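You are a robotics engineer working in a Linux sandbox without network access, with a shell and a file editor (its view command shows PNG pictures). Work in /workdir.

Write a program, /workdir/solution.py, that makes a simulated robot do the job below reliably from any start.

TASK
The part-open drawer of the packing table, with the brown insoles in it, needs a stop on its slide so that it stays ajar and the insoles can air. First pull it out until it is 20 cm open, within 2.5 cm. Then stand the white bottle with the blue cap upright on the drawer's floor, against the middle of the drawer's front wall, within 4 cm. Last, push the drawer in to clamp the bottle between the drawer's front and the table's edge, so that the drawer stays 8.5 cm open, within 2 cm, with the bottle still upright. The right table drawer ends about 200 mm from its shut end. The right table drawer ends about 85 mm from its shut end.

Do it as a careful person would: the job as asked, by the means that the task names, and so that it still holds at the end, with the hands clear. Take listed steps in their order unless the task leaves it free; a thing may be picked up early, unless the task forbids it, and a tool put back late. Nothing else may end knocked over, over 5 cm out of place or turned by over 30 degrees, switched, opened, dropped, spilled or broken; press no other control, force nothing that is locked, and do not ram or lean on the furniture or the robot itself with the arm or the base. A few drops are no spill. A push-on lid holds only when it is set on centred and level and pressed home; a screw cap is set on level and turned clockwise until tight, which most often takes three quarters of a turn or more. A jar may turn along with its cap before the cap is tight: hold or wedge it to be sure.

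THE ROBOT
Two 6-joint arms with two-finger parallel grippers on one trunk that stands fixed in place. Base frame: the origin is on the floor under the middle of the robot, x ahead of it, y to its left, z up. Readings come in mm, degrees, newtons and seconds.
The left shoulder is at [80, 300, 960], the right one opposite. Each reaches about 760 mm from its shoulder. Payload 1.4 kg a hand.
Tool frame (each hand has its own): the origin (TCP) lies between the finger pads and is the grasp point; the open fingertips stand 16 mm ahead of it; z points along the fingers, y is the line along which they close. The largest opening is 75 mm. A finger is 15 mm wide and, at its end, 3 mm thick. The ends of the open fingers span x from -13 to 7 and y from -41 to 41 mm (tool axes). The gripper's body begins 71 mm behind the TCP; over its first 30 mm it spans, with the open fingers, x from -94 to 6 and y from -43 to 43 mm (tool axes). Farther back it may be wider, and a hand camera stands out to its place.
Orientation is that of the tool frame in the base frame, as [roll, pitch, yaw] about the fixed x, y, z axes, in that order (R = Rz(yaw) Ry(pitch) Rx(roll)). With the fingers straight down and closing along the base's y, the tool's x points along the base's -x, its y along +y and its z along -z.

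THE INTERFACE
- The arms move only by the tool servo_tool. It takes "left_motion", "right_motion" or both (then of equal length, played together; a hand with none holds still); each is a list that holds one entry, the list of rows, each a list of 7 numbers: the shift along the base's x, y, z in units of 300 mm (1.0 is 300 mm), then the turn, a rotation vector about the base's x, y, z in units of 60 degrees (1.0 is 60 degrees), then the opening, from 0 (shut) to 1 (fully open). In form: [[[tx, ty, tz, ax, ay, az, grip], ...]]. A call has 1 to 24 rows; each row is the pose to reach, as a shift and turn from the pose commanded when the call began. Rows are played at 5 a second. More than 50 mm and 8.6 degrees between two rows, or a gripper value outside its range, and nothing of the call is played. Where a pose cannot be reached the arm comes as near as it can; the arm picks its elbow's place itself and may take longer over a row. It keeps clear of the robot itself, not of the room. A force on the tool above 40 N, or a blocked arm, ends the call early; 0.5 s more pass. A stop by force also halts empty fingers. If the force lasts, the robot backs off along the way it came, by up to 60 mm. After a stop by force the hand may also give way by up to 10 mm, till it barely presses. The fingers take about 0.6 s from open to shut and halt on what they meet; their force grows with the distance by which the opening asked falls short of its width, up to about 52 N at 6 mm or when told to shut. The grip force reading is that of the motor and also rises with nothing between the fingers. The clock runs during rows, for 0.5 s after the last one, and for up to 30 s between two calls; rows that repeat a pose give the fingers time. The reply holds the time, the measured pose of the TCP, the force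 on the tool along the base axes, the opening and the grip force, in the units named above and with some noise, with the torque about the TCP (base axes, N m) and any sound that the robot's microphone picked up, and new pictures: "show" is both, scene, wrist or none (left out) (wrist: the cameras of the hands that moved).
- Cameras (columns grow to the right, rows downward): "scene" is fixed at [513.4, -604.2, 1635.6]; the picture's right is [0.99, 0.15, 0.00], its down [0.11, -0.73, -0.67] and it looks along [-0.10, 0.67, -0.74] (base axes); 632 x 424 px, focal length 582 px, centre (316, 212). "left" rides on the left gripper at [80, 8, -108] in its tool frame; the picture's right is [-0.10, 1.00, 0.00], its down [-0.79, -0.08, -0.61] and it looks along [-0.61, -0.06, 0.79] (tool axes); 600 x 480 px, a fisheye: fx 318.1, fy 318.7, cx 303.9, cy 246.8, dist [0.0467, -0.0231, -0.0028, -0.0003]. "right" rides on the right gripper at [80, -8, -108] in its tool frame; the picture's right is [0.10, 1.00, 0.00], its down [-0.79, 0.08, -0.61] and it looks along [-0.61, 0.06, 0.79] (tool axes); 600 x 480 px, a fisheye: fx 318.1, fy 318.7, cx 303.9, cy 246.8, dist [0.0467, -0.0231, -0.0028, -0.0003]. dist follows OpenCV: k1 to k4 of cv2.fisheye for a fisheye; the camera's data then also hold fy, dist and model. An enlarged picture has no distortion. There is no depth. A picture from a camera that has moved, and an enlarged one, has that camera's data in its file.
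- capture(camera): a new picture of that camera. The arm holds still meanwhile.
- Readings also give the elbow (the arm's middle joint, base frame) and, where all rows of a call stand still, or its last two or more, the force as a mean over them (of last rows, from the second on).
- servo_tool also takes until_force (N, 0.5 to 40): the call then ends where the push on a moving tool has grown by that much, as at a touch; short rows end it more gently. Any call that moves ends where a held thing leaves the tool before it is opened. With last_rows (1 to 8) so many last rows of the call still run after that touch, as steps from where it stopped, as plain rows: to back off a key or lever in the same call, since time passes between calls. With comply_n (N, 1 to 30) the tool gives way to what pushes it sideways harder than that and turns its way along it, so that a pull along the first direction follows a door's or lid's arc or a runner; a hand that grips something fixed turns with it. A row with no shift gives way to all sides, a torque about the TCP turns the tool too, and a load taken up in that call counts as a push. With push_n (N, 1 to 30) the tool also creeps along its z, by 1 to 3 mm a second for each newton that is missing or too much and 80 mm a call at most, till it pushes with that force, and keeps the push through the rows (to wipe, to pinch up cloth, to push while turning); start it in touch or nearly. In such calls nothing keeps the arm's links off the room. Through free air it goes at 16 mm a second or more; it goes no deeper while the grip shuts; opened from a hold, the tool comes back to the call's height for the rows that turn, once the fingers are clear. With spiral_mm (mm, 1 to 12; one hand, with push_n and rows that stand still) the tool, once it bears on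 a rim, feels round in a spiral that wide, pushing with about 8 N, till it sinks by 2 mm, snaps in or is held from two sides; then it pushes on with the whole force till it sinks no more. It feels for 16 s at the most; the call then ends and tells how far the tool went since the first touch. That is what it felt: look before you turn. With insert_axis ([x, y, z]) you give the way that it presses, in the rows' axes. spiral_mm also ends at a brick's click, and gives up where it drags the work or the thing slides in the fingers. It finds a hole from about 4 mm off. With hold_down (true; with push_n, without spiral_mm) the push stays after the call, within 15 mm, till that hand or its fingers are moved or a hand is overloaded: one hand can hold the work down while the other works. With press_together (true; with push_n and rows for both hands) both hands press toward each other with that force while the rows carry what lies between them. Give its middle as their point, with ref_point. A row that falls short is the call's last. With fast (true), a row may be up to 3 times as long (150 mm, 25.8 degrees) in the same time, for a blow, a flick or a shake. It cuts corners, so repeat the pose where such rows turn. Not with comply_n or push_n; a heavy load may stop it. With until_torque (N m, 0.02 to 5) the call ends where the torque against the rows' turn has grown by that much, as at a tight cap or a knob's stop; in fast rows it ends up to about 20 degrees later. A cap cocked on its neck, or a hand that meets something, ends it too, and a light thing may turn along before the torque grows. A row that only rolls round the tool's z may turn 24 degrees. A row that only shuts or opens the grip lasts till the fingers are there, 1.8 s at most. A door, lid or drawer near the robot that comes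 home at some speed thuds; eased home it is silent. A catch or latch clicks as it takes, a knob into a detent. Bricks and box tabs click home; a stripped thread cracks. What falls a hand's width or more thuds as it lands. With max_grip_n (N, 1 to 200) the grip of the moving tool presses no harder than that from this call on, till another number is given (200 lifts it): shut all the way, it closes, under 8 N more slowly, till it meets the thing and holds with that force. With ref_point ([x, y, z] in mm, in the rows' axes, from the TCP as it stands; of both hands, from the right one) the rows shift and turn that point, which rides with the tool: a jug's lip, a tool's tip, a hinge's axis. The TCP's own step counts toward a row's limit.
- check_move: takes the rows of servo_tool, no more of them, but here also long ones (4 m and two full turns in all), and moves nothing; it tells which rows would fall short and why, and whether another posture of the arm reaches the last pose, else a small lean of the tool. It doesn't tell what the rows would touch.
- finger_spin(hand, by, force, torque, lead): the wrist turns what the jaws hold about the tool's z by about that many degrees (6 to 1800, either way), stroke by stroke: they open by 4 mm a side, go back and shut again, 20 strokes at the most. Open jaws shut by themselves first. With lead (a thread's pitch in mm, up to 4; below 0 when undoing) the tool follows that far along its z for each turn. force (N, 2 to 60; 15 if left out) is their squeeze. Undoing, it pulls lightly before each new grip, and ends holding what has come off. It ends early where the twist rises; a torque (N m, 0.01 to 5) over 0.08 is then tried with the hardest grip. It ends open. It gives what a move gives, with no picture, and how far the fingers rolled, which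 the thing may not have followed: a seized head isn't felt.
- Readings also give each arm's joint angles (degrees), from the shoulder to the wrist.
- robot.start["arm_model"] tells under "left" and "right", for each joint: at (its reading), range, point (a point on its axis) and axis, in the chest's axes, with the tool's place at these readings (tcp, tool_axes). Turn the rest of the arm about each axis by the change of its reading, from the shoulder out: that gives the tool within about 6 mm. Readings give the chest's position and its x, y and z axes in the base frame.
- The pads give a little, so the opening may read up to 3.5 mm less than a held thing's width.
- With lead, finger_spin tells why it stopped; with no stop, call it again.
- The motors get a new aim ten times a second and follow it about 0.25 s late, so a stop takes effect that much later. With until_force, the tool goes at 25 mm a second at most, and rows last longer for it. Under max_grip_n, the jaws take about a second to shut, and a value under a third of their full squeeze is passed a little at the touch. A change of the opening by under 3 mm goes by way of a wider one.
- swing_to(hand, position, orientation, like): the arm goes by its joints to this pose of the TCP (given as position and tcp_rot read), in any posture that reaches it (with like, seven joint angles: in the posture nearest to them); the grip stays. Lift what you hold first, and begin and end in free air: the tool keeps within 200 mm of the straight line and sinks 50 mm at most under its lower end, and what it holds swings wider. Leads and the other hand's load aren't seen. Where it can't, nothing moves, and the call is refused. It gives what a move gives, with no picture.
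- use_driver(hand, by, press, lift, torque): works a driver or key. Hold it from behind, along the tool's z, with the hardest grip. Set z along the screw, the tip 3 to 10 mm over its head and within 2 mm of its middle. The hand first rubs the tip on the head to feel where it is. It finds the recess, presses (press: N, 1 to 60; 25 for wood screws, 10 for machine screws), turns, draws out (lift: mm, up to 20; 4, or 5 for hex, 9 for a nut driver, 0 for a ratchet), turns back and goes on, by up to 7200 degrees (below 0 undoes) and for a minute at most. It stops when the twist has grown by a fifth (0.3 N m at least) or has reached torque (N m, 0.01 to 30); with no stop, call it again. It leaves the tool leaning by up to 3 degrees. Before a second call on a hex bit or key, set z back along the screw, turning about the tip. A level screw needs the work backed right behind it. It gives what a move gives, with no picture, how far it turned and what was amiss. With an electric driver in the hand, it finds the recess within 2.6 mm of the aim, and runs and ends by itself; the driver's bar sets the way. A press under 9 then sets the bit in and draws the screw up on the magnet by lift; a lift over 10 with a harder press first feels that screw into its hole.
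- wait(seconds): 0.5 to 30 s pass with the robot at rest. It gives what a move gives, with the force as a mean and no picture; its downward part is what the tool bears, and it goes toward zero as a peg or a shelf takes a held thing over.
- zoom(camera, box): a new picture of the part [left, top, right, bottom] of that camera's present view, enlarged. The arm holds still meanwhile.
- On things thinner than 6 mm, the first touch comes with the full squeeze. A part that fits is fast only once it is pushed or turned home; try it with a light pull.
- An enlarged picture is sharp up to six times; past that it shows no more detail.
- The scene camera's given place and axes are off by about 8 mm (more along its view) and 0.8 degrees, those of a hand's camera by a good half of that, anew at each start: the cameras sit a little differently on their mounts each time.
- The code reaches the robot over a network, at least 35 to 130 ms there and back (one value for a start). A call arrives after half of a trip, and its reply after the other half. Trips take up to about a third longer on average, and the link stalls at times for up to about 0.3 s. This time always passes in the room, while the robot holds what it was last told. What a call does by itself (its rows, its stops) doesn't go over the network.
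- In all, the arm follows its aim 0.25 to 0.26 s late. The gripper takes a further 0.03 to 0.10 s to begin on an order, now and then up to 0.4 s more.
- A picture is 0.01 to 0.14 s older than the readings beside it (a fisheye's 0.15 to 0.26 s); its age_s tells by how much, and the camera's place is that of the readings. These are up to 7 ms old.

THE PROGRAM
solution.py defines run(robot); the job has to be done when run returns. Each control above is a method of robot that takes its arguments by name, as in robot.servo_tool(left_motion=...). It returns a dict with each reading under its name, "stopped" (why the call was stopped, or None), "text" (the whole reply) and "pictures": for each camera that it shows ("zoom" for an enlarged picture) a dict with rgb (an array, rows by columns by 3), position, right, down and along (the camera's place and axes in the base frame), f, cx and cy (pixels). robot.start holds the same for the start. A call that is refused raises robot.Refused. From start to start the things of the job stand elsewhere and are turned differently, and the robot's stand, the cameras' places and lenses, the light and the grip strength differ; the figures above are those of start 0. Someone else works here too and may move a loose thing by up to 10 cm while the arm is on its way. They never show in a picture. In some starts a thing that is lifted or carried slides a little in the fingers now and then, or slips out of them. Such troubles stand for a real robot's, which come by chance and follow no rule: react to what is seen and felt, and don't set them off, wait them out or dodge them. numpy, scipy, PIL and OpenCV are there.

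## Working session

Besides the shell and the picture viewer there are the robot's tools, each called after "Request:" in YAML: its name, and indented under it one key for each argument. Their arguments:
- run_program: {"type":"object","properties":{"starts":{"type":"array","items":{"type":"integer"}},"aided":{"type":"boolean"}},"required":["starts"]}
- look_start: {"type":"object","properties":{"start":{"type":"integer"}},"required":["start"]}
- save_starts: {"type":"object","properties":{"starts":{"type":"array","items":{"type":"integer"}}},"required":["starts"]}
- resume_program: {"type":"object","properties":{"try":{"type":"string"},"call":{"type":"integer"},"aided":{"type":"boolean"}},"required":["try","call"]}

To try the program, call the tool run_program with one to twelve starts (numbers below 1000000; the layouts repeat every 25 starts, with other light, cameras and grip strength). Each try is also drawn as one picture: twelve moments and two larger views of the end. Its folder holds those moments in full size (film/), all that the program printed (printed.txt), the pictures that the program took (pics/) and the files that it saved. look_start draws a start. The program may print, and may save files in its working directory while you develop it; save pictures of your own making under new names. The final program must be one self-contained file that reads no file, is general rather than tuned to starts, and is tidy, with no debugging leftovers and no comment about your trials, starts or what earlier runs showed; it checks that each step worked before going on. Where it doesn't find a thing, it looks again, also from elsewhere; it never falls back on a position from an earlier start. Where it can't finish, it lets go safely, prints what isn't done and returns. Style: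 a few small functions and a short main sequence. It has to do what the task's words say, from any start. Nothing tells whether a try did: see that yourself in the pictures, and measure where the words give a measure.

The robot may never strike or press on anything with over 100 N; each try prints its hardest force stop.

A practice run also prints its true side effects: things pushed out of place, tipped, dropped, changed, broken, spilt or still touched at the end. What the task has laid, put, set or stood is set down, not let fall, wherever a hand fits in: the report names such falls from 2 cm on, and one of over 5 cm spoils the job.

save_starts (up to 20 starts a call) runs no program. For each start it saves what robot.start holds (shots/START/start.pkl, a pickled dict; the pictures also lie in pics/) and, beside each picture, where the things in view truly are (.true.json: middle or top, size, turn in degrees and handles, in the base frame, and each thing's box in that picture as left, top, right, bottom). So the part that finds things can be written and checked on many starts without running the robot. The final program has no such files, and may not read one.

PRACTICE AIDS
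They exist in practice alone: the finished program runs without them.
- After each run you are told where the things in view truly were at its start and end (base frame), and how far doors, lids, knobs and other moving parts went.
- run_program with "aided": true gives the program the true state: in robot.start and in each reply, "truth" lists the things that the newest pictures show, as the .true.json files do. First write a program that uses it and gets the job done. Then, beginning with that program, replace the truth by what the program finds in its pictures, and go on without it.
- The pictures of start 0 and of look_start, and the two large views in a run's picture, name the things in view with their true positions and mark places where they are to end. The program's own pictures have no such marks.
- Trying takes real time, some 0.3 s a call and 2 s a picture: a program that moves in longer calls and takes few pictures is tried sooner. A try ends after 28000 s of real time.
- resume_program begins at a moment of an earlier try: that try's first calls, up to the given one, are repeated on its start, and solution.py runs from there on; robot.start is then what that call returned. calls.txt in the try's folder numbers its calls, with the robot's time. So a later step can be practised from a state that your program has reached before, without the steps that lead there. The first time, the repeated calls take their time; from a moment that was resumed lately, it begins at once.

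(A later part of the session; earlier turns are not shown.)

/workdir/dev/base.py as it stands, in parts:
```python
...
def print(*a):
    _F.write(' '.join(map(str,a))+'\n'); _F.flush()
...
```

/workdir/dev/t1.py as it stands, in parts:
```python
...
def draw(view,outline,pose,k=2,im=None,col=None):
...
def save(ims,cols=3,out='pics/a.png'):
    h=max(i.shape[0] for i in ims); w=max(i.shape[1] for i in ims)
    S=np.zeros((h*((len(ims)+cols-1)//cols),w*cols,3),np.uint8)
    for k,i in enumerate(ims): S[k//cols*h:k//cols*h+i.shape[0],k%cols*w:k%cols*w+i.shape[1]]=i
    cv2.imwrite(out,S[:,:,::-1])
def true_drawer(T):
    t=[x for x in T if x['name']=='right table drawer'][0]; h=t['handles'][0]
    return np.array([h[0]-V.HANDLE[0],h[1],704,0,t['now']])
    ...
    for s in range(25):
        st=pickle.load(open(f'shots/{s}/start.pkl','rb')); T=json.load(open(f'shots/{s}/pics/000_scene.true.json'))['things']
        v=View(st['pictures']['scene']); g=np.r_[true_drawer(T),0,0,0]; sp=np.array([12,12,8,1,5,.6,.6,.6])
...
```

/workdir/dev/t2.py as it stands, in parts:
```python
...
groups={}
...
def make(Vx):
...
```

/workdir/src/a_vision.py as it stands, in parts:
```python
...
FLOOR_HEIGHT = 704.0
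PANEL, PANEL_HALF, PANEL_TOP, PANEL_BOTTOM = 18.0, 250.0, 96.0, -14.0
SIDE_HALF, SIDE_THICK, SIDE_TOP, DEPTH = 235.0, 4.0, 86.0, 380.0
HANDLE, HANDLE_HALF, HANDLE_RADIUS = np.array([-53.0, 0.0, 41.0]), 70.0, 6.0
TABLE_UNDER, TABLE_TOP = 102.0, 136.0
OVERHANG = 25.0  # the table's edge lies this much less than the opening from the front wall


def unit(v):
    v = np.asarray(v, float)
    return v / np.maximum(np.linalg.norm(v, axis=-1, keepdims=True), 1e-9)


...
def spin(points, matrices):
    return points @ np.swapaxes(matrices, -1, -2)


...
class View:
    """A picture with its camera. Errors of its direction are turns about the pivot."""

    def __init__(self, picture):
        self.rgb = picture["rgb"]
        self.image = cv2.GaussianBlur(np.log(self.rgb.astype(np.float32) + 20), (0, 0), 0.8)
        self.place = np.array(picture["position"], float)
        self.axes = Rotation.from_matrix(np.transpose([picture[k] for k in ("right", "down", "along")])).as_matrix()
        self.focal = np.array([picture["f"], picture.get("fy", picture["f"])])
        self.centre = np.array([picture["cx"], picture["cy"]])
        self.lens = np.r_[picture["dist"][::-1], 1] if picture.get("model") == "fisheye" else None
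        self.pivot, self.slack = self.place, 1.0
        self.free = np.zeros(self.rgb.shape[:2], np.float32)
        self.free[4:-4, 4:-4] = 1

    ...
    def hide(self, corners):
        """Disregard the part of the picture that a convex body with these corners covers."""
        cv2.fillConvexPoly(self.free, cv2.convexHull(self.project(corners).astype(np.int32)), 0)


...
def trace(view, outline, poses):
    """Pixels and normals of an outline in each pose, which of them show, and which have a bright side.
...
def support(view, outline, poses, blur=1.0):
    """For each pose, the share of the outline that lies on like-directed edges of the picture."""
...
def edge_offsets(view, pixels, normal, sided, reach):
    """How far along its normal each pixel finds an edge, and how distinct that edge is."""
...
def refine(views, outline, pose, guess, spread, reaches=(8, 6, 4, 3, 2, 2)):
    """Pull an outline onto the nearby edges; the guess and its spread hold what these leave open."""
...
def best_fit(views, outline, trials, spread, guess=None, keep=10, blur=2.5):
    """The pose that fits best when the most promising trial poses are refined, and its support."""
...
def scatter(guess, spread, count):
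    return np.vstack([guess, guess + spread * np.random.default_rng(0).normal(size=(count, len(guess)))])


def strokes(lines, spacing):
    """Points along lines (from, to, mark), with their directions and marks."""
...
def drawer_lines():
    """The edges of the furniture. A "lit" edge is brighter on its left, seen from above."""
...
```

View /workdir/pics/a.png

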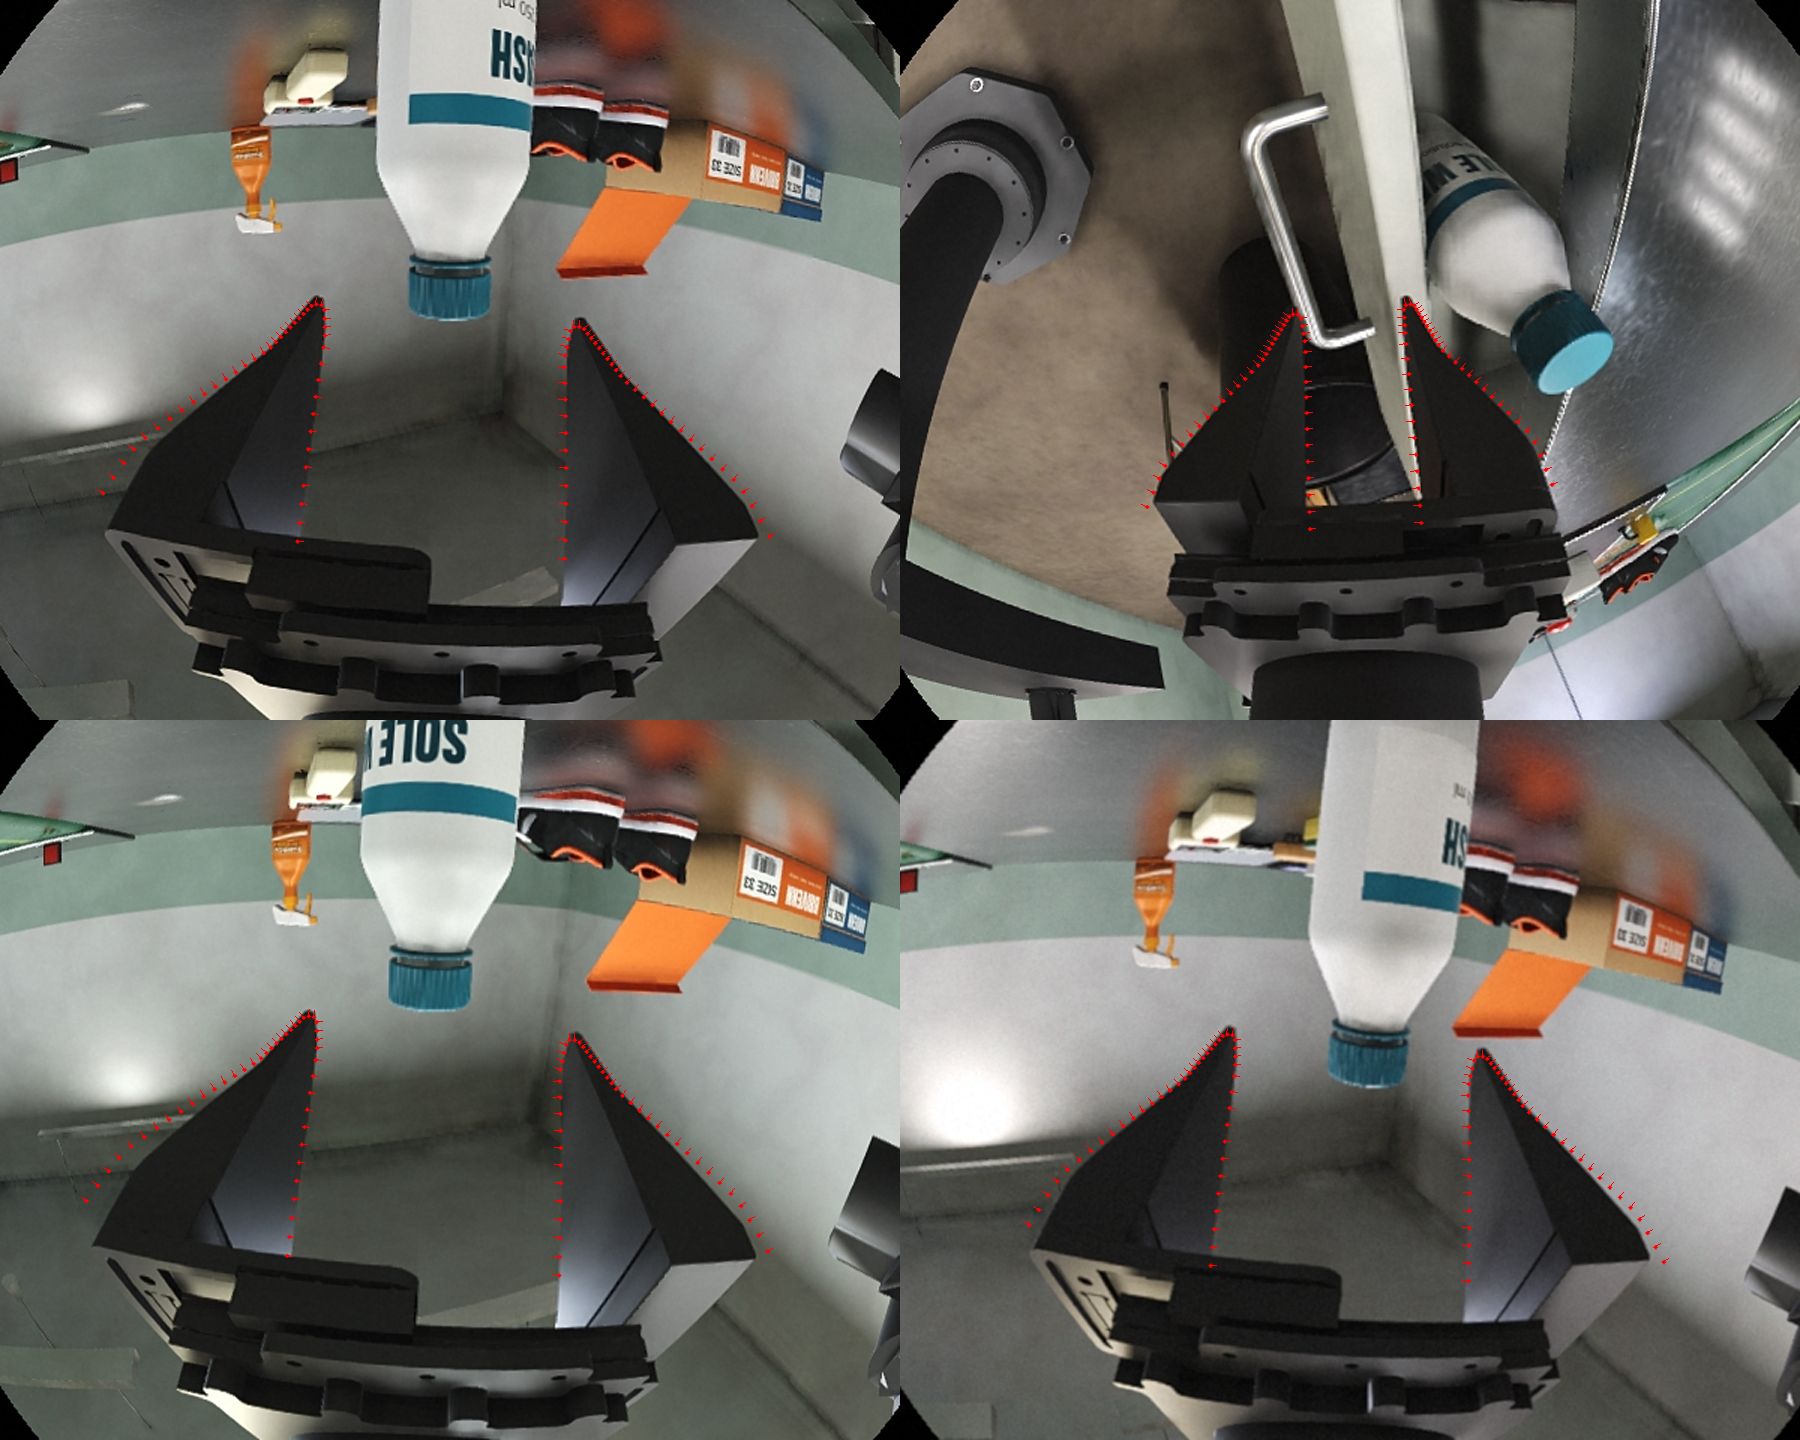

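```bash
cd /workdir; cat > dev/t3.py <<'E'
import sys; sys.path[:0]=['src','dev']
from t2 import *
import t2
for h in('left','right'):
    vs=[v for k in groups if k[1]==h for v in groups[k]]
    pl=np.mean([v.place for v in vs],0); ax=Rotation.from_matrix([v.axes for v in vs]).mean().as_matrix()
    print(h,pl.round(2).tolist(),np.std([v.place for v in vs],0),ax.round(4).tolist(),Rotation.from_matrix(ax).as_rotvec(degrees=True).round(2).tolist(),np.std(Rotation.from_matrix([v.axes@ax.T for v in vs]).as_rotvec(degrees=True),0).round(2).tolist())
    for v in vs: v.place,v.axes=pl,ax
Vx=np.array([[-36,0,-32],[-5,0,14],[6,0,17],[7,3,16],[9,7,-10],[14,18,-52],[16,18,-66.]])
poses={}
for it in range(12):
    if it in(0,4,8):
        for k,vs in groups.items(): poses[k]=best_fit(vs,make(Vx),scatter(np.zeros(6),sp,800),sp,np.zeros(6),keep=5)
        print(np.round(sorted(p[1] for p in poses.values()),2).tolist())
    nv=Vx.size; H=np.zeros((nv,nv)); g=np.zeros(nv); reach=[5,4,3,2][it%4]
    for k,vs in groups.items():
        p=refine(vs,make(Vx),poses[k][0],np.zeros(6),sp,(3,2)); poses[k]=(p,poses[k][1])
        J=[];r=[];w=[]
        for v in vs:
            px,n,sh,sd=trace(v,make(Vx),np.vstack([p,p+.01*np.diag(sp)])); off,m=edge_offsets(v,px[0],n[0],sd,reach)
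            Jp=100*((px[1:]-px[0])*n[0]).sum(-1).T
            Jv=np.array([((trace(v,make(Vx+.01*e.reshape(-1,3)),p)[0][0]-px[0])*n[0]).sum(-1)*100 for e in np.eye(nv)]).T
            J.append(np.c_[Jp,Jv]); r.append(off); w.append(.3*m*sh[0]/(1+(off/(reach/2))**2))
        J=np.concatenate(J);r=np.concatenate(r);w=np.concatenate(w)
        A=(J.T*w)@J; b=(J.T*w)@r; A[:6,:6]+=np.eye(6); b[:6]+=-p/sp
        S=np.linalg.solve(A[:6,:6],np.c_[A[:6,6:],b[:6]]); H+=A[6:,6:]-A[6:,:6]@S[:,:-1]; g+=b[6:]-A[6:,:6]@S[:,-1]
    pr=np.ones_like(Vx)*.3; pr[:3,1]=1e5
    Vx=Vx+np.linalg.solve(H+np.diag(pr.ravel()),g).reshape(-1,3)
    P=np.array([p[0] for p in poses.values()]); print(it,Vx.round(1).tolist(),P.mean(0),P.std(0))
ims=[draw(groups[k][-1],make(Vx),poses[k][0],1) for k in sorted(poses,key=lambda k:poses[k][1])[:6]+[(3,'right'),(3,'left'),(1,'right')]]
save(ims,3)
pickle.dump({k:p[0] for k,p in poses.items()},open('dev/mounts.pkl','wb'))
E
time python dev/t3.py | tail -22
```

```text
O0 left [  80.     7.4 -108.1] 74.7
C0 right [  79.6   -7.6 -107.4] 75.0
C1 right [  79.6   -7.6 -107.5] 75.0
E0 left [  80.3    7.6 -107.8] 37.5
E6 left [  80.     7.1 -107.9] 33.9
left [79.79, 7.66, -107.75] [0.6 0.5 0.2] [[-0.0978, -0.7869, -0.6093], [0.9952, -0.0776, -0.0596], [-0.0004, -0.6122, 0.7907]] [-28.46, -31.36, 91.79] [0.07, 0.06, 0.06]
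right [79.79, -7.73, -107.88] [0.4 0.3 0.3] [[0.0976, -0.7869, -0.6093], [0.9952, 0.0772, 0.0597], [0.0001, -0.6122, 0.7907]] [-30.57, -27.73, 81.09] [0.07, 0.06, 0.05]
[0.32, 0.35, 0.37, 0.38, 0.44, 0.49, 0.5, 0.52, 0.53, 0.53, 0.54, 0.54, 0.54, 0.54, 0.55, 0.55, 0.55, 0.56, 0.57, 0.58, 0.58, 0.58, 0.58, 0.58, 0.58, 0.59, 0.59, 0.59, 0.59, 0.6, 0.6, 0.6, 0.6, 0.61, 0.61, 0.63, 0.63, 0.63, 0.64, 0.64, 0.64, 0.64, 0.65, 0.65, 0.66, 0.67, 0.67, 0.67, 0.68, 0.7]
0 [[-36.7, 0.0, -31.5], [-6.1, 0.0, 13.6], [6.3, 0.0, 15.2], [7.8, 2.2, 14.1], [7.8, 7.4, -12.7], [10.1, 20.8, -51.0], [15.9, 17.0, -66.1]] [-1.8 -1.  -1.3 -0.   0.1  0. ] [4.1 2.8 4.6 0.2 0.1 0.1]
1 [[-36.8, 0.0, -31.4], [-6.4, 0.0, 13.3], [6.3, 0.0, 14.4], [7.7, 2.1, 13.6], [7.4, 7.3, -13.1], [8.2, 22.2, -50.5], [15.8, 16.8, -66.2]] [-0.7 -1.  -0.6 -0.   0.   0.1] [4.2 2.8 4.7 0.2 0.2 0.1]
2 [[-36.9, 0.0, -31.3], [-6.6, 0.0, 13.2], [6.2, 0.0, 14.2], [7.5, 2.1, 13.5], [7.1, 7.3, -13.1], [7.6, 22.6, -50.6], [15.7, 16.8, -66.2]] [-0.4 -1.  -0.2 -0.   0.   0.1] [4.2 2.8 4.6 0.2 0.2 0.1]
3 [[-37.0, 0.0, -31.2], [-6.6, 0.0, 13.2], [6.1, 0.0, 14.2], [7.4, 2.1, 13.5], [7.0, 7.3, -13.1], [7.4, 22.7, -50.7], [15.7, 16.8, -66.3]] [-0.2 -1.  -0.  -0.   0.   0.1] [4.2 2.8 4.6 0.2 0.2 0.1]
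[0.37, 0.37, 0.38, 0.4, 0.46, 0.49, 0.53, 0.54, 0.54, 0.54, 0.54, 0.56, 0.56, 0.56, 0.57, 0.58, 0.58, 0.59, 0.59, 0.6, 0.6, 0.6, 0.6, 0.6, 0.6, 0.61, 0.61, 0.61, 0.62, 0.62, 0.62, 0.62, 0.63, 0.63, 0.63, 0.64, 0.65, 0.65, 0.65, 0.65, 0.66, 0.66, 0.68, 0.68, 0.68, 0.68, 0.69, 0.69, 0.7, 0.72]
4 [[-37.0, 0.0, -31.1], [-6.6, 0.0, 13.3], [6.2, 0.0, 14.1], [7.3, 2.2, 13.6], [6.8, 7.4, -12.9], [7.0, 23.1, -50.6], [15.3, 17.2, -66.7]] [-0.1 -0.9  0.  -0.   0.   0.1] [4.3 2.9 4.8 0.2 0.2 0.1]
5 [[-37.0, 0.0, -31.1], [-6.6, 0.0, 13.4], [6.2, 0.0, 14.1], [7.3, 2.1, 13.5], [6.8, 7.4, -12.8], [7.0, 23.1, -50.8], [15.1, 17.3, -66.9]] [-0.1 -0.9 -0.  -0.   0.   0.1] [4.3 2.9 4.8 0.2 0.2 0.1]
6 [[-37.0, 0.0, -31.0], [-6.6, 0.0, 13.4], [6.1, 0.0, 14.1], [7.3, 2.1, 13.5], [6.8, 7.4, -12.9], [7.1, 23.0, -50.9], [15.0, 17.3, -66.9]] [-0.  -0.9 -0.  -0.   0.   0.1] [4.3 2.9 4.8 0.2 0.2 0.1]
7 [[-37.1, 0.0, -31.0], [-6.6, 0.0, 13.3], [6.1, 0.0, 14.2], [7.3, 2.1, 13.5], [6.9, 7.4, -13.0], [7.2, 23.0, -51.1], [15.0, 17.3, -66.9]] [ 0.  -0.9 -0.  -0.   0.   0.1] [4.3 2.9 4.7 0.2 0.2 0.1]
[0.36, 0.37, 0.38, 0.4, 0.45, 0.48, 0.53, 0.54, 0.54, 0.54, 0.55, 0.56, 0.56, 0.56, 0.58, 0.58, 0.58, 0.59, 0.59, 0.59, 0.6, 0.6, 0.6, 0.6, 0.6, 0.61, 0.61, 0.61, 0.61, 0.62, 0.62, 0.62, 0.63, 0.63, 0.63, 0.64, 0.64, 0.65, 0.65, 0.65, 0.65, 0.66, 0.67, 0.68, 0.68, 0.68, 0.69, 0.69, 0.7, 0.72]
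8 [[-36.9, 0.0, -31.0], [-6.5, 0.0, 13.4], [6.3, 0.0, 14.0], [7.4, 2.2, 13.5], [6.8, 7.5, -12.8], [7.0, 23.3, -50.9], [14.6, 17.8, -67.3]] [ 0.1 -1.  -0.1 -0.   0.   0.1] [4.2 2.8 4.7 0.2 0.2 0.1]
9 [[-36.9, 0.0, -31.0], [-6.5, 0.0, 13.4], [6.3, 0.0, 14.0], [7.4, 2.1, 13.4], [6.8, 7.5, -12.8], [7.0, 23.3, -51.0], [14.3, 18.1, -67.6]] [-0.  -1.  -0.  -0.   0.   0.1] [4.2 2.8 4.7 0.2 0.2 0.1]
10 [[-36.9, 0.0, -30.9], [-6.5, 0.0, 13.4], [6.2, 0.0, 14.0], [7.4, 2.1, 13.4], [6.8, 7.4, -12.9], [7.2, 23.1, -51.2], [14.3, 17.9, -67.6]] [-0.  -1.  -0.  -0.   0.   0.1] [4.2 2.8 4.7 0.2 0.2 0.1]
11 [[-37.0, 0.0, -30.9], [-6.5, 0.0, 13.3], [6.1, 0.0, 14.1], [7.4, 2.1, 13.4], [6.9, 7.4, -13.0], [7.2, 23.0, -51.3], [14.4, 17.8, -67.5]] [ 0.  -1.  -0.  -0.   0.   0.1] [4.2 2.8 4.7 0.2 0.2 0.1]
real	0m30.954s
user	0m29.433s
sys	0m1.595s
```

View /workdir/pics/a.png

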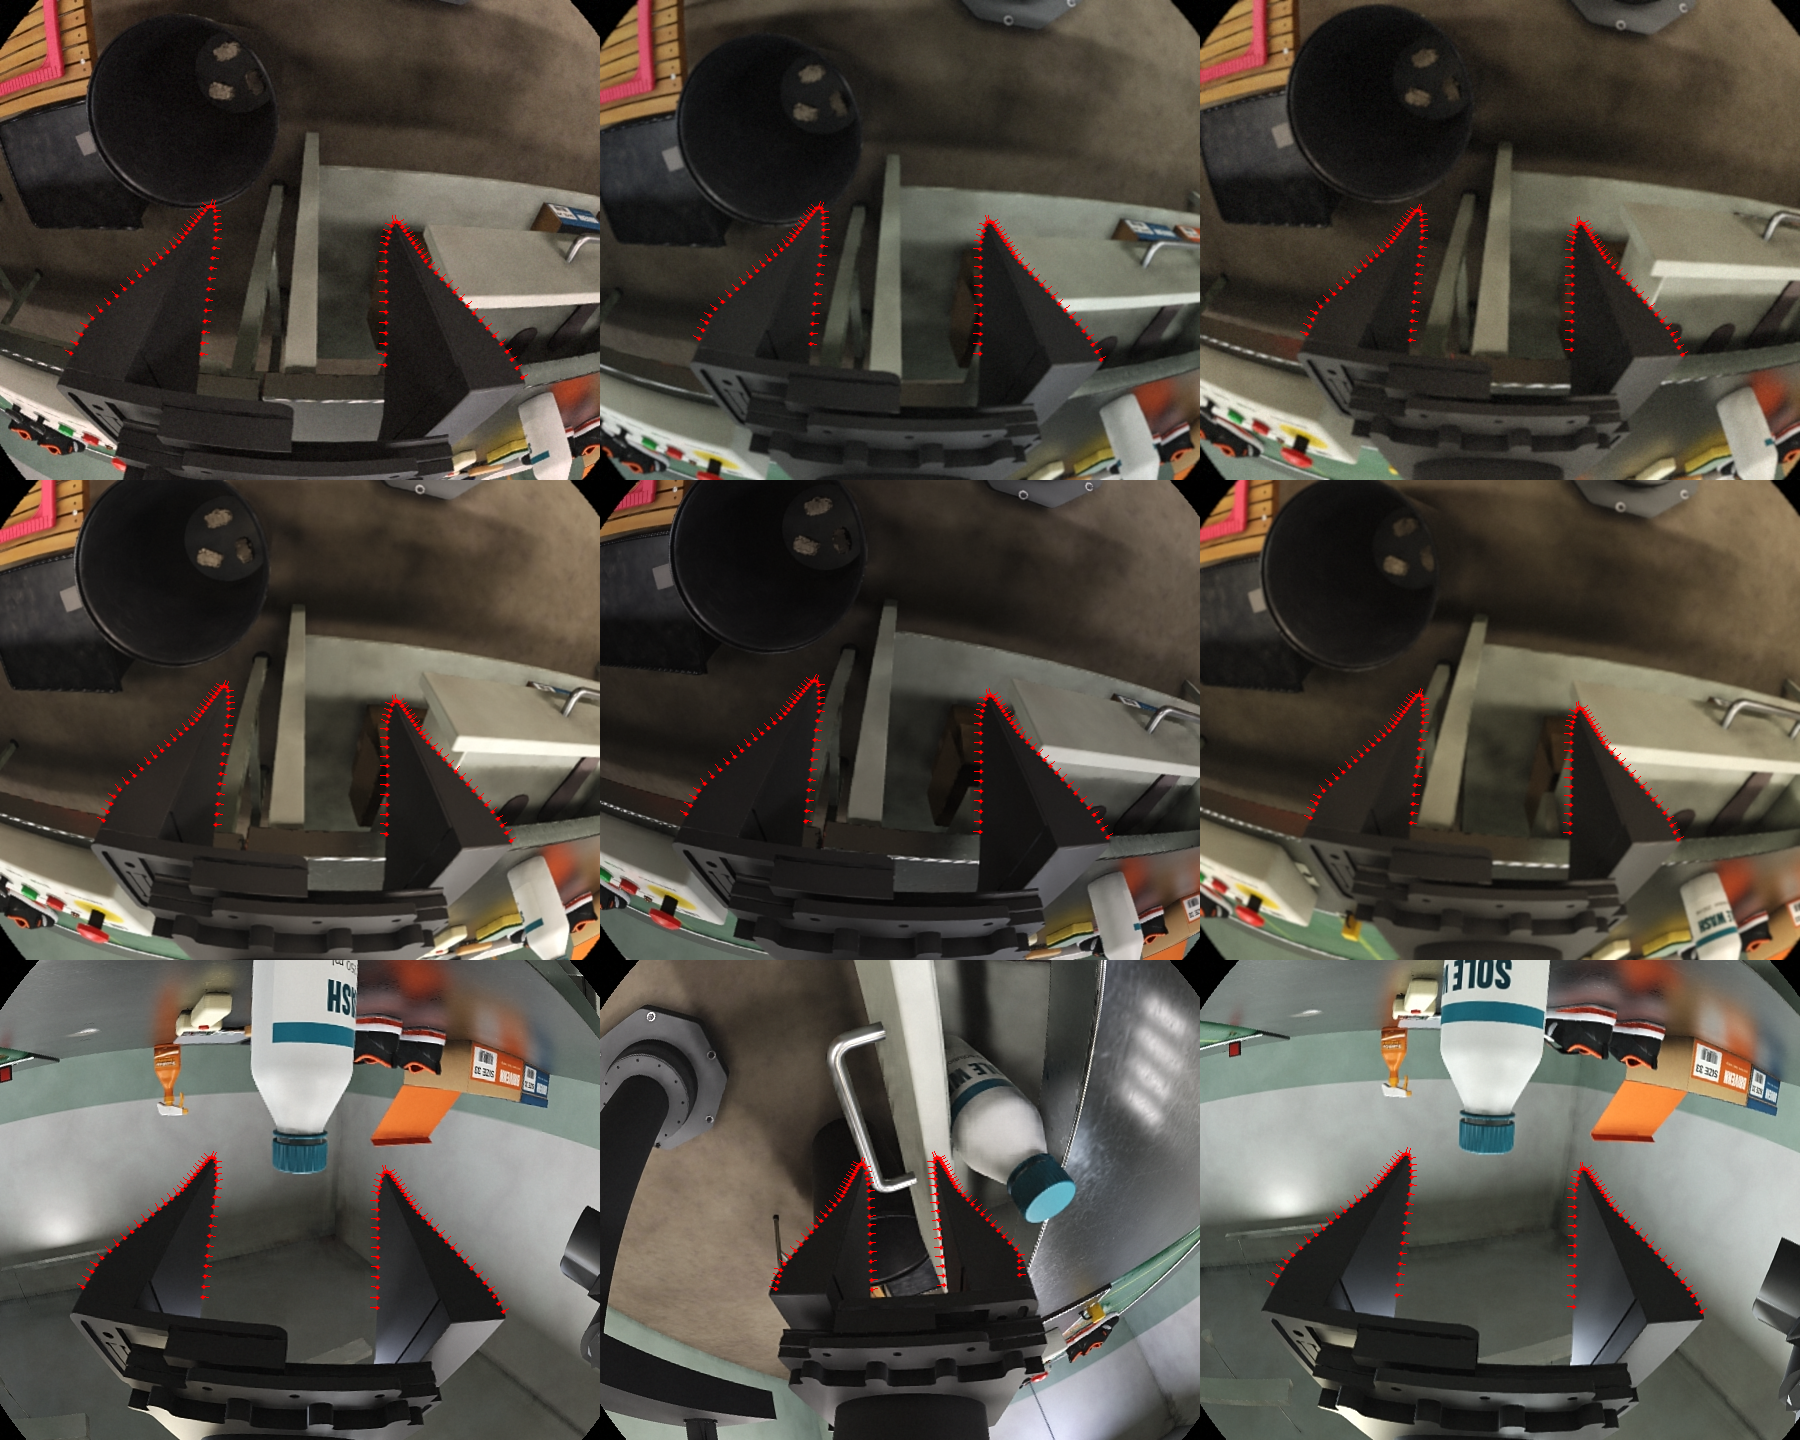

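```bash
cd /workdir; python - <<'E'
s=open('src/a_vision.py').read()
s=s.replace("self.pivot, self.slack = self.place, 1.0","self.pivot, self.slack = self.place, 0.6")
s=s.replace('''"""A picture with its camera. Errors of its direction are turns about the pivot."""''','''"""A picture with its camera, whose direction may be off by a turn of about slack round the pivot."""''')
s=s.replace('''

def unit(v):''','''
# A finger's silhouette as its camera sees it, in tool axes with y counted from the pad.
FINGER = np.array([[-37, 0, -31], [-6.5, 0, 13.3], [6.1, 0, 14.1], [7.4, 2.1, 13.4], [6.9, 7.4, -13], [7.2, 23, -51]])


def unit(v):''',1)
s+='''

def tool_pose(reply, hand):
    axes = Rotation.from_euler("xyz", reply[hand + "_tcp_rot"], degrees=True).as_matrix()
    return np.array(reply[hand + "_position"], float), axes


def finger_corners(gap):
    return [((FINGER + [0, gap / 2, 0]) * [1, side, 1])[::side] for side in (-1, 1)]


def mount_error(reply, hand):
    """How far the hand's camera sits from its given place, in tool axes, judged by the fingers."""
    tcp, axes = tool_pose(reply, hand)
    fingers = finger_corners(reply[hand + "_finger_gap"])
    points, along, dark = strokes([(a, b, True) for f in fingers for a, b in zip(f, f[1:])], 4)

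    def outline(view, errors):
        return tcp + spin(points - errors[:, None], axes), spin(along, axes), dark, dark

    guess, spread = np.zeros(3), np.full(3, 4.5)
    return best_fit([View(reply["pictures"][hand])], outline, scatter(guess, spread, 2000), spread, guess)


def hand_view(reply, hand, error):
    """The picture of a hand's camera, put in its true place and without the gripper."""
    view = View(reply["pictures"][hand])
    tcp, axes = tool_pose(reply, hand)
    view.place, view.pivot, view.slack = view.place + axes @ error, tcp, 3.0
    body = [(x, y, z) for x, z in ((8, -62), (8, -125)) for y in (-64, -30, 0, 30, 64)]
    for part in [*finger_corners(reply[hand + "_finger_gap"]), body]:
        view.hide(tcp + spin(np.vstack([part, part * np.array([1, 1, 0]) + [0, 0, -66]]), axes))
    view.free = cv2.erode(view.free, np.ones((7, 7)))
    return view
'''
open('src/a_vision.py','w').write(s)
E
cat > dev/data.py <<'E'
import sys; sys.path[:0]=['src','dev']
from t1 import *
def load(run,src=None):
    L=pickle.load(open(run+'/log.pkl','rb')); out=[]; last={}; err={}
    for n,r in L:
        for k in r:
            if k.startswith(('left_','right_')): last[k]=r[k]
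        r={**last,**r}
        for h in('left','right'):
            if h in r['pictures']:
                if h not in err: err[h]=mount_error(r,h)[0]
                out.append((n,h,hand_view(r,h,err[h]),r))
        if 'scene' in r['pictures']: out.append((n,'scene',View(r['pictures']['scene']),r))
    return out
E
cat > dev/t4.py <<'E'
from data import *
M=pickle.load(open('dev/mounts.pkl','rb')); d=[]
for s in range(25):
    st=pickle.load(open(f'shots/{s}/start.pkl','rb'))
    for h in('left','right'): e,sc=mount_error(st,h); d.append(np.r_[e+M[s,h][:3],sc])
print(np.abs(d).max(0),np.std(d,0),np.min(d,0).round(2).tolist())
ims=[];rng=np.random.default_rng(1)
for s in (1,3,8,12,15,21):
    for n,h,v,r in load(f'runs/006_start{s}'):
        if n not in('A1','B0','B6','O0','E0','E6','O1','D4l','D1') or h=='scene': continue
        T=np.r_[true_drawer(r['truth']),0,0,0]; sp=np.array([10,10,8,1,5,3,3,3]); g=T+np.r_[rng.normal(size=5)*[7,7,5,.7,3],0,0,0]
        t=time.time(); p,sc=best_fit([v],drawer_outline,scatter(g,sp,4000),sp,g,blur=4)
        print(s,n,p-T,round(sc,2),round(time.time()-t,1))
        if s==3:
            im=draw(v,drawer_outline,p,1); im[v.free<.5]=im[v.free<.5]//2+np.uint8([0,0,70]); ims.append(im)
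save(ims,3)
E
python dev/t4.py
```

```text
[1.9 1.5 3.  0.7] [0.6 0.6 0.6 0.1] [-1.93, -1.01, -0.92, 0.37]
1 A1 [-3.6 -2.   1.3 -0.9 -0.9  0.9  2.   0.9] 0.69 0.6
1 B0 [ 0.5 -8.2  1.7  0.1  2.9  0.7  1.4  1.9] 0.61 0.6
1 B6 [-1.8 -5.5  2.6 -0.1 -3.1  1.3  1.7  1.8] 0.62 0.6
1 O0 [-4.4 -6.7 -0.1 -0.4 -0.8 -0.8  2.9  1.5] 0.6 0.5
1 D1 [ 0.1  1.9 -8.6  1.1 -7.   3.  -3.4 -2.9] 0.52 0.6
1 D4l [-1.8 -9.1  0.8 -0.5  2.1 -0.6  0.8  1.2] 0.58 0.6
1 E0 [  1.6 -17.6   1.4   1.4   3.8   0.3   1.4   2.6] 0.63 0.6
1 E6 [ 1.3 -2.6  2.7 -0.   2.1  1.1  1.3  1.4] 0.68 0.6
1 O1 [ -5.1 -11.3  -1.8  -0.9   1.6  -0.4   1.7   0.7] 0.61 0.6
3 A1 [-2.6 -4.4  4.1  0.7 -1.5  2.9  3.7 -2. ] 0.68 0.6
3 B0 [-4.  -4.3  6.  -0.   1.9  3.3  3.5 -2.6] 0.65 0.6
3 B6 [-6.7 -6.   7.3 -0.4 -1.2  3.8  2.9 -2.5] 0.56 0.6
3 O0 [-3.3  0.5  1.2 -0.3  3.8 -0.8  1.6 -2.9] 0.56 0.6
3 D1 [-7.7  2.1  0.7 -1.   2.2  3.9 -0.  -1.2] 0.46 0.6
3 D4l [ 1.1 -1.2 -0.7  1.   5.2 -1.1  1.8 -1.5] 0.6 0.6
3 E0 [-6.3 -7.1  5.1  0.3 -0.3  3.4  3.4 -2.1] 0.65 0.6
3 E6 [-2.6 -6.6  6.3 -0.3  2.8  2.1  3.1 -3.5] 0.59 0.5
3 O1 [12.  -5.  10.3  0.4  6.6  1.1  5.3 -2.8] 0.62 0.6
8 A1 [-2.3  3.8  1.2 -0.1 -2.9 -1.2  2.2 -0.7] 0.68 0.6
8 B0 [ 0.3 -5.3  0.9 -0.8  1.1 -1.1  1.5 -2.2] 0.59 0.6
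8 B6 [1.9 0.7 0.4 0.5 0.1 0.3 1.6 0.2] 0.62 0.6
8 O0 [ 2.7 -3.7 -2.   1.1  2.  -2.6 -0.5  1.3] 0.61 0.6
8 D1 [-4.   6.4 10.3  0.4  0.1 -1.9  1.   2. ] 0.49 0.6
8 D4l [-3.5 -2.3 -2.2 -0.5  2.  -2.5 -0.5 -0.4] 0.61 0.6
8 E0 [ 3.9 -7.  -1.5  0.5  8.7 -1.1  1.1 -0.9] 0.61 0.6
8 E6 [ 0.4 -1.   2.3 -0.5  0.5 -1.1  1.1 -1.9] 0.66 0.6
8 O1 [-4.6 -6.8 -2.   0.3  3.6 -2.8  0.8 -0.2] 0.69 0.6
12 A1 [-3.9 -0.  -2.6 -0.  -3.9 -0.4 -3.1  0.1] 0.7 0.6
12 B0 [-0.5  5.9 -6.1 -0.1 -2.7  0.2 -2.4  0.9] 0.63 0.6
12 B6 [ 0.8 -7.1 -6.3  0.2 -3.6 -1.  -2.8  0.9] 0.63 0.6
12 O0 [-3.4 -0.1 -3.5 -0.3 -0.4  1.2 -1.6 -0.2] 0.66 0.6
12 D1 [ 4.5 -8.4  4.7 -1.3 -1.8 -2.4  0.3 -1.9] 0.47 0.6
12 D4l [-0.6 -1.2 -4.1  0.4  1.2  1.3 -2.1  0.4] 0.66 0.5
12 E0 [ 1.5  6.7 -6.6 -0.3 -3.4 -0.  -2.8  0.6] 0.64 0.6
12 E6 [ 3.1  6.1 -6.2 -0.  -0.1  0.1 -2.5  0.7] 0.66 0.5
12 O1 [  0.3  -8.  -10.6   0.6   3.4   1.6  -2.4   0.8] 0.67 0.6
15 A1 [-3.1 -1.6  2.6  2.1 -1.7  3.1  2.6 -0.3] 0.67 0.6
15 B0 [-6.2 -0.4  3.4 -0.9 -1.9  4.2  2.  -2.5] 0.65 0.6
15 B6 [-6.9 -6.7  6.6 -1.3 -0.9  4.6  0.3 -2.5] 0.59 0.6
15 O0 [-5.3 -1.7  1.   0.4 -2.5 -0.   3.9 -2.2] 0.62 0.6
15 D1 [ 2.  19.7 -6.8  0.4 -1.3  1.5 -0.2 -1.6] 0.57 0.6
15 D4l [-6.3 -1.8  1.9 -0.1 -2.4 -0.   3.5 -2.7] 0.61 0.6
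15 E0 [ -4.5 -19.2   2.8   0.2   1.1   3.4   1.   -2.3] 0.61 0.6
15 E6 [-1.1 -4.9  4.3  0.1  1.6  2.3  1.4 -2.9] 0.56 0.6
15 O1 [ 0.6  0.2 -4.6  0.1  0.6  1.4  1.  -2.5] 0.72 0.6
21 A1 [-5.6 -5.8  2.2 -0.7 -3.4 -0.4  0.4 -1. ] 0.68 0.6
21 B0 [-0.2 -3.5 -2.1 -1.2  2.9  0.4  0.3 -1.1] 0.59 0.6
21 B6 [ -2.3 -11.   -0.4  -0.4  -2.5   0.1   0.5  -0.3] 0.63 0.6
21 O0 [-3.3 -0.2 -2.2 -0.9  5.1  0.3 -0.9 -0.7] 0.59 0.6
21 D1 [  0.5 -10.8 -11.   -0.1   2.4  -1.1  -4.1  -1.1] 0.47 0.6
21 D4l [-1.4 -4.1  1.9 -0.5  2.2 -0.6 -1.1 -0.3] 0.58 0.6
21 E0 [ -0.3 -10.4  -1.6   0.4   0.7  -0.1   0.4   0.1] 0.63 0.6
21 E6 [ 1.8  3.3 -0.8 -0.7 -0.3  0.9  0.  -0.7] 0.66 0.6
21 O1 [-1.3 -5.2  0.4  0.3  1.2  0.1  0.5  0.2] 0.66 0.6
```

View /workdir/pics/a.png

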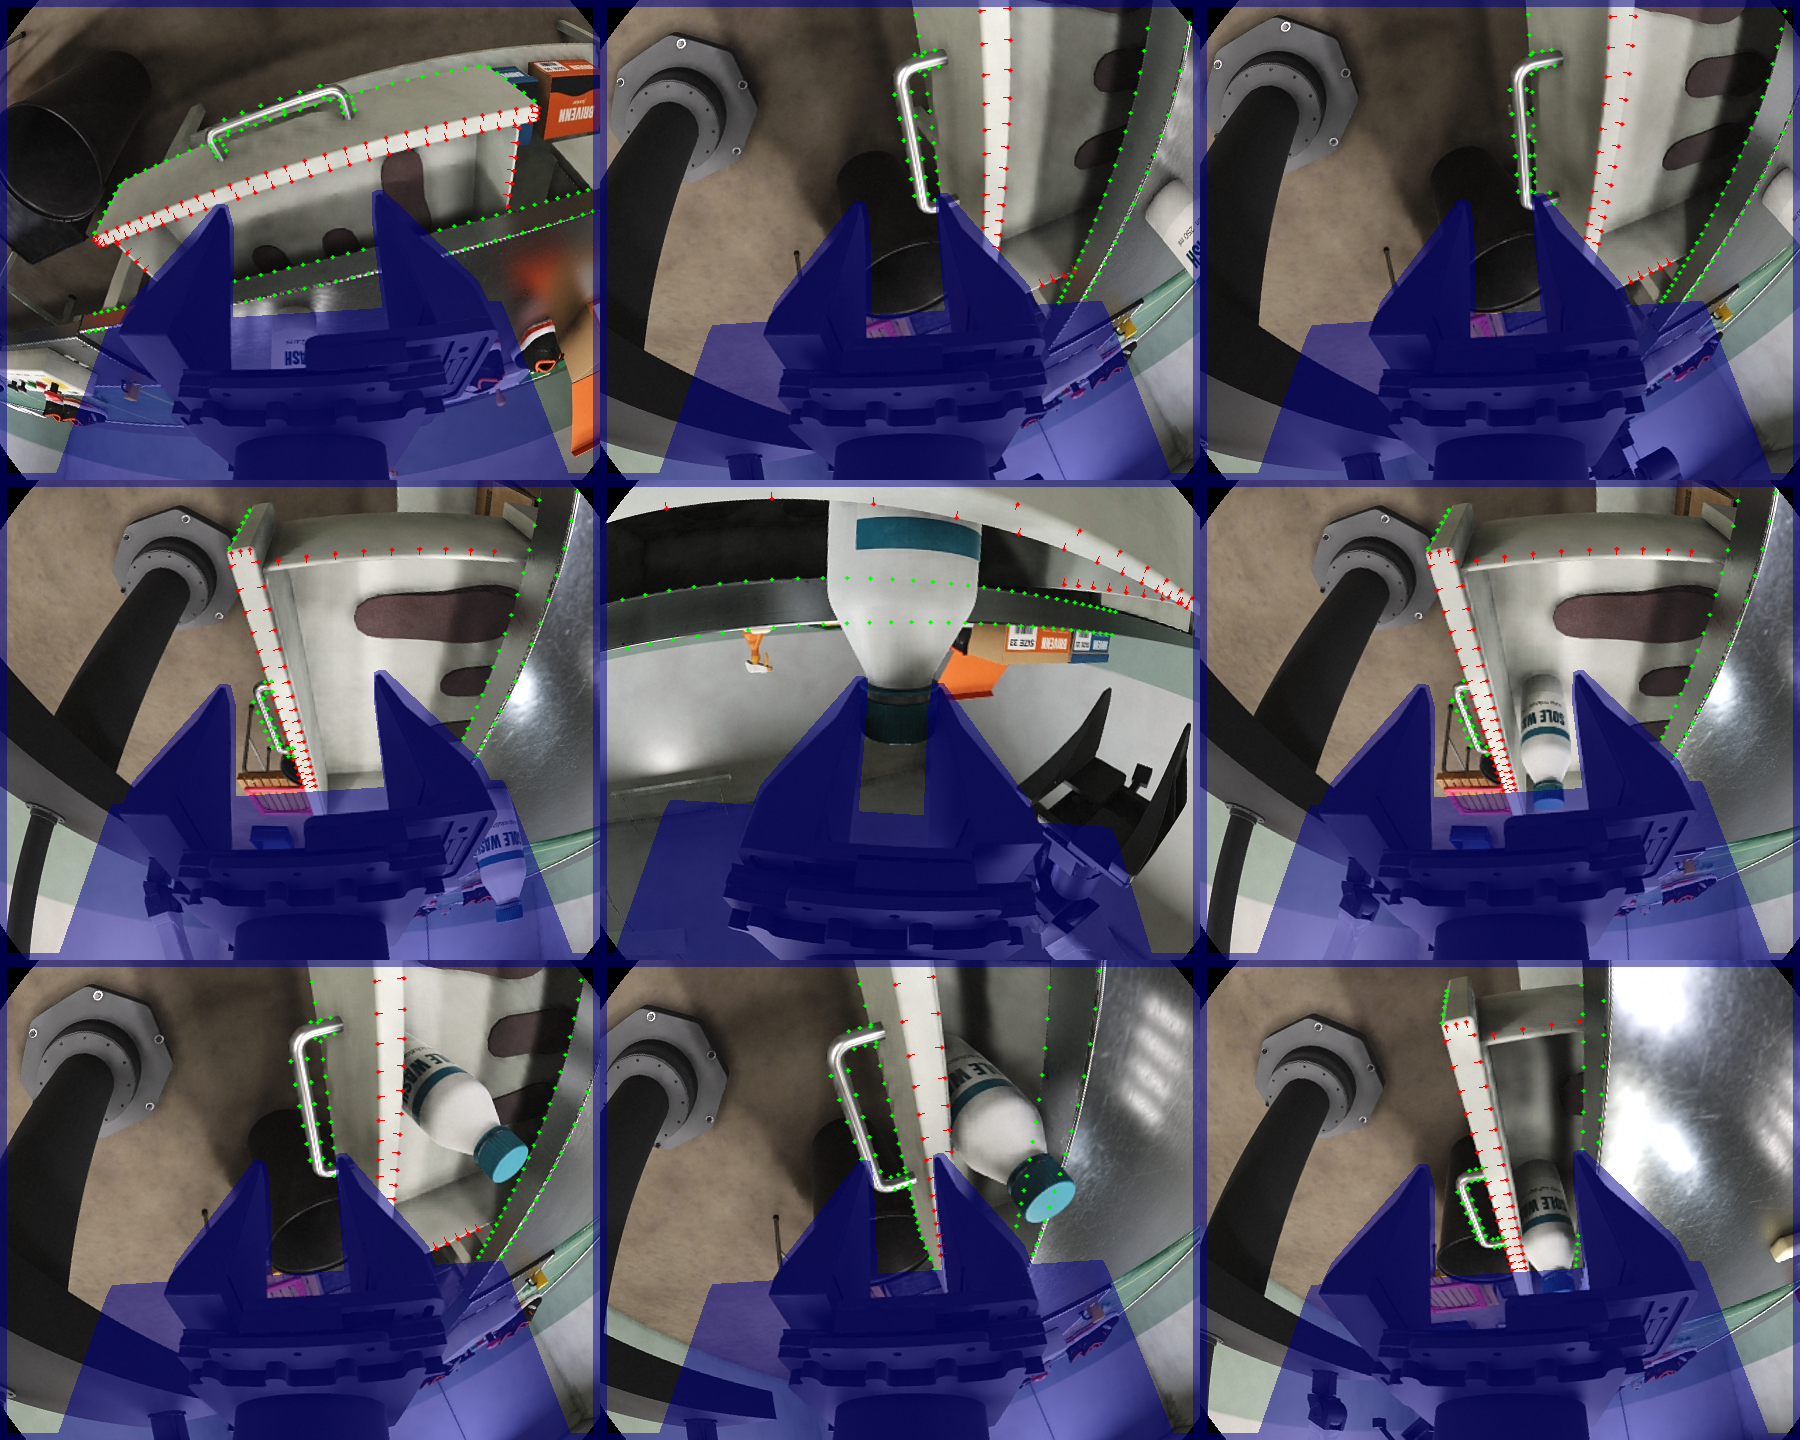

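```bash
cd /workdir; sed -i 's/for x, z in ((8, -62), (8, -125))/for x, z in ((0, -66), (0, -125))/' src/a_vision.py; cat > dev/t5.py <<'E'
from data import *
names=['PANEL','PANEL_HALF','PANEL_TOP','PANEL_BOTTOM','SIDE_HALF','SIDE_TOP','HX','HANDLE_HALF','HANDLE_RADIUS','TABLE_UNDER','OVERHANG','TABLE_TOP']
V.HX=-53
def setd(d):
    for n,x in zip(names,d): setattr(V,n,x)
    V.HANDLE=np.array([V.HX,0,41.])
    sv=V.strokes
    V.DRAWER_POINTS,V.DRAWER_ALONG,V.DRAWER_MARKS=V.drawer_lines()
d=np.array([getattr(V,n) for n in names],float)
# keep point counts fixed
counts=[]
def strokes_fixed(lines,spacing):
    global counts
    if not counts: counts=[max(3,int(np.linalg.norm(np.subtract(e,s))/spacing)) for s,e,m in lines]
    P=[];A=[];M=[]
    for (s,e,m),c in zip(lines,counts):
        w=np.subtract(e,s); P+=[s+w*(i+.5)/c for i in range(c)]; A+=[unit(w)]*c; M+=[m]*c
    return np.array(P),np.array(A),np.array(M)
data=[]
for s in (1,3,8,12,15,21):
    for n,h,v,r in load(f'runs/006_start{s}'):
        if n in('A1','B0','B2','B6','O0','E0','E6','O1','D4l') and not(s==1 and n in('E6','O1')): data.append([n,h,v,r['truth'],None])
for s in range(25):
    st=pickle.load(open(f'shots/{s}/start.pkl','rb')); T=json.load(open(f'shots/{s}/pics/000_scene.true.json'))['things']
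    data.append(['s','scene',View(st['pictures']['scene']),T,None])
V.strokes=strokes_fixed; setd(d)
for it in range(10):
    H=np.zeros((len(d),)*2); g=np.zeros(len(d)); reach=[4,4,3,3,2,4,3,2,2,2][it]; E=[]
    for D in data:
        n,h,v,T,p=D; setd(d); G=np.r_[true_drawer(T),0,0,0]; sp=np.array([5,5,5,.01,.5,3,3,3] if h!='scene' else [6,6,8,.01,.5,.6,.6,.6])
        if it in(0,5): p=best_fit([v],drawer_outline,scatter(G,sp,2000),sp,G,blur=3)[0]
        p=D[4]=refine([v],drawer_outline,p,G,sp,(3,2)); E.append(np.r_[p-G,support(v,drawer_outline,p)])
        px,nn,sh,sd=trace(v,drawer_outline,np.vstack([p,p+.01*np.diag(sp)])); off,m=edge_offsets(v,px[0],nn[0],sd,reach)
        Jp=100*((px[1:]-px[0])*nn[0]).sum(-1).T; Jv=[]
        for e in np.eye(len(d)):
            setd(d+.01*e); Jv.append(((trace(v,drawer_outline,p)[0][0]-px[0])*nn[0]).sum(-1)*100)
        J=np.c_[Jp,np.array(Jv).T]; w=.3*m*sh[0]/(1+(off/(reach/2))**2)
        A=(J.T*w)@J; b=(J.T*w)@off; A[:8,:8]+=np.eye(8); b[:8]+=(G-p)/sp
        S=np.linalg.solve(A[:8,:8],np.c_[A[:8,8:],b[:8]]); H+=A[8:,8:]-A[8:,:8]@S[:,:-1]; g+=b[8:]-A[8:,:8]@S[:,-1]
    pr=np.ones(len(d))*.1; pr[-1]=1e5
    d=d+np.linalg.solve(H+np.diag(pr),g); E=np.array(E)
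    print(it,d,E.mean(0)[:5],E[:,-1].mean().round(3))
print(dict(zip(names,d.round(1).tolist())))
setd(d); save([draw(D[2],drawer_outline,D[4],1.5) for D in data if D[1]!='scene'][7:11],2)
E
python dev/t5.py
```

```text
0 [ 17.5 249.2  96.  -12.4 233.8  88.6 -52.1  70.    5.6 102.1  24.3 136. ] [-1.1 -1.2  0.9  0.   0. ] 0.619
1 [ 17.4 249.1  96.3 -11.9 233.   90.  -51.8  70.1   5.4 102.2  24.1 136. ] [-0.9 -1.2  1.3  0.   0. ] 0.628
2 [ 17.3 249.3  96.6 -11.9 232.4  90.8 -51.6  70.2   5.3 102.3  24.2 136. ] [-0.9 -1.2  1.4  0.   0. ] 0.633
3 [ 17.2 249.4  96.9 -11.9 232.2  91.4 -51.5  70.3   5.2 102.5  24.2 136. ] [-0.8 -1.3  1.4  0.  -0. ] 0.636
4 [ 17.2 249.4  97.2 -11.7 232.2  91.7 -51.3  70.3   5.2 102.6  24.3 136. ] [-0.9 -1.3  1.3  0.  -0. ] 0.639
5 [ 17.3 249.7  97.2 -11.4 232.4  92.  -51.4  70.5   5.1 102.8  24.3 136. ] [-0.8 -1.2  1.3  0.  -0. ] 0.644
6 [ 17.2 249.7  97.4 -11.1 232.4  92.2 -51.4  70.5   5.  102.9  24.4 136. ] [-0.9 -1.3  1.1  0.  -0. ] 0.644
7 [ 17.1 249.6  97.6 -10.9 232.3  92.3 -51.3  70.5   5.  103.   24.4 136. ] [-0.9 -1.3  1.1  0.  -0. ] 0.645
8 [ 17.1 249.6  97.7 -10.8 232.3  92.4 -51.3  70.5   5.  103.1  24.5 136. ] [-0.8 -1.3  1.1  0.  -0. ] 0.645
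9 [ 17.1 249.6  97.7 -10.7 232.3  92.4 -51.3  70.5   5.  103.2  24.5 136. ] [-0.8 -1.3  1.1  0.   0. ] 0.644
{'PANEL': 17.1, 'PANEL_HALF': 249.6, 'PANEL_TOP': 97.7, 'PANEL_BOTTOM': -10.7, 'SIDE_HALF': 232.3, 'SIDE_TOP': 92.4, 'HX': -51.3, 'HANDLE_HALF': 70.5, 'HANDLE_RADIUS': 5.0, 'TABLE_UNDER': 103.2, 'OVERHANG': 24.5, 'TABLE_TOP': 136.0}
```

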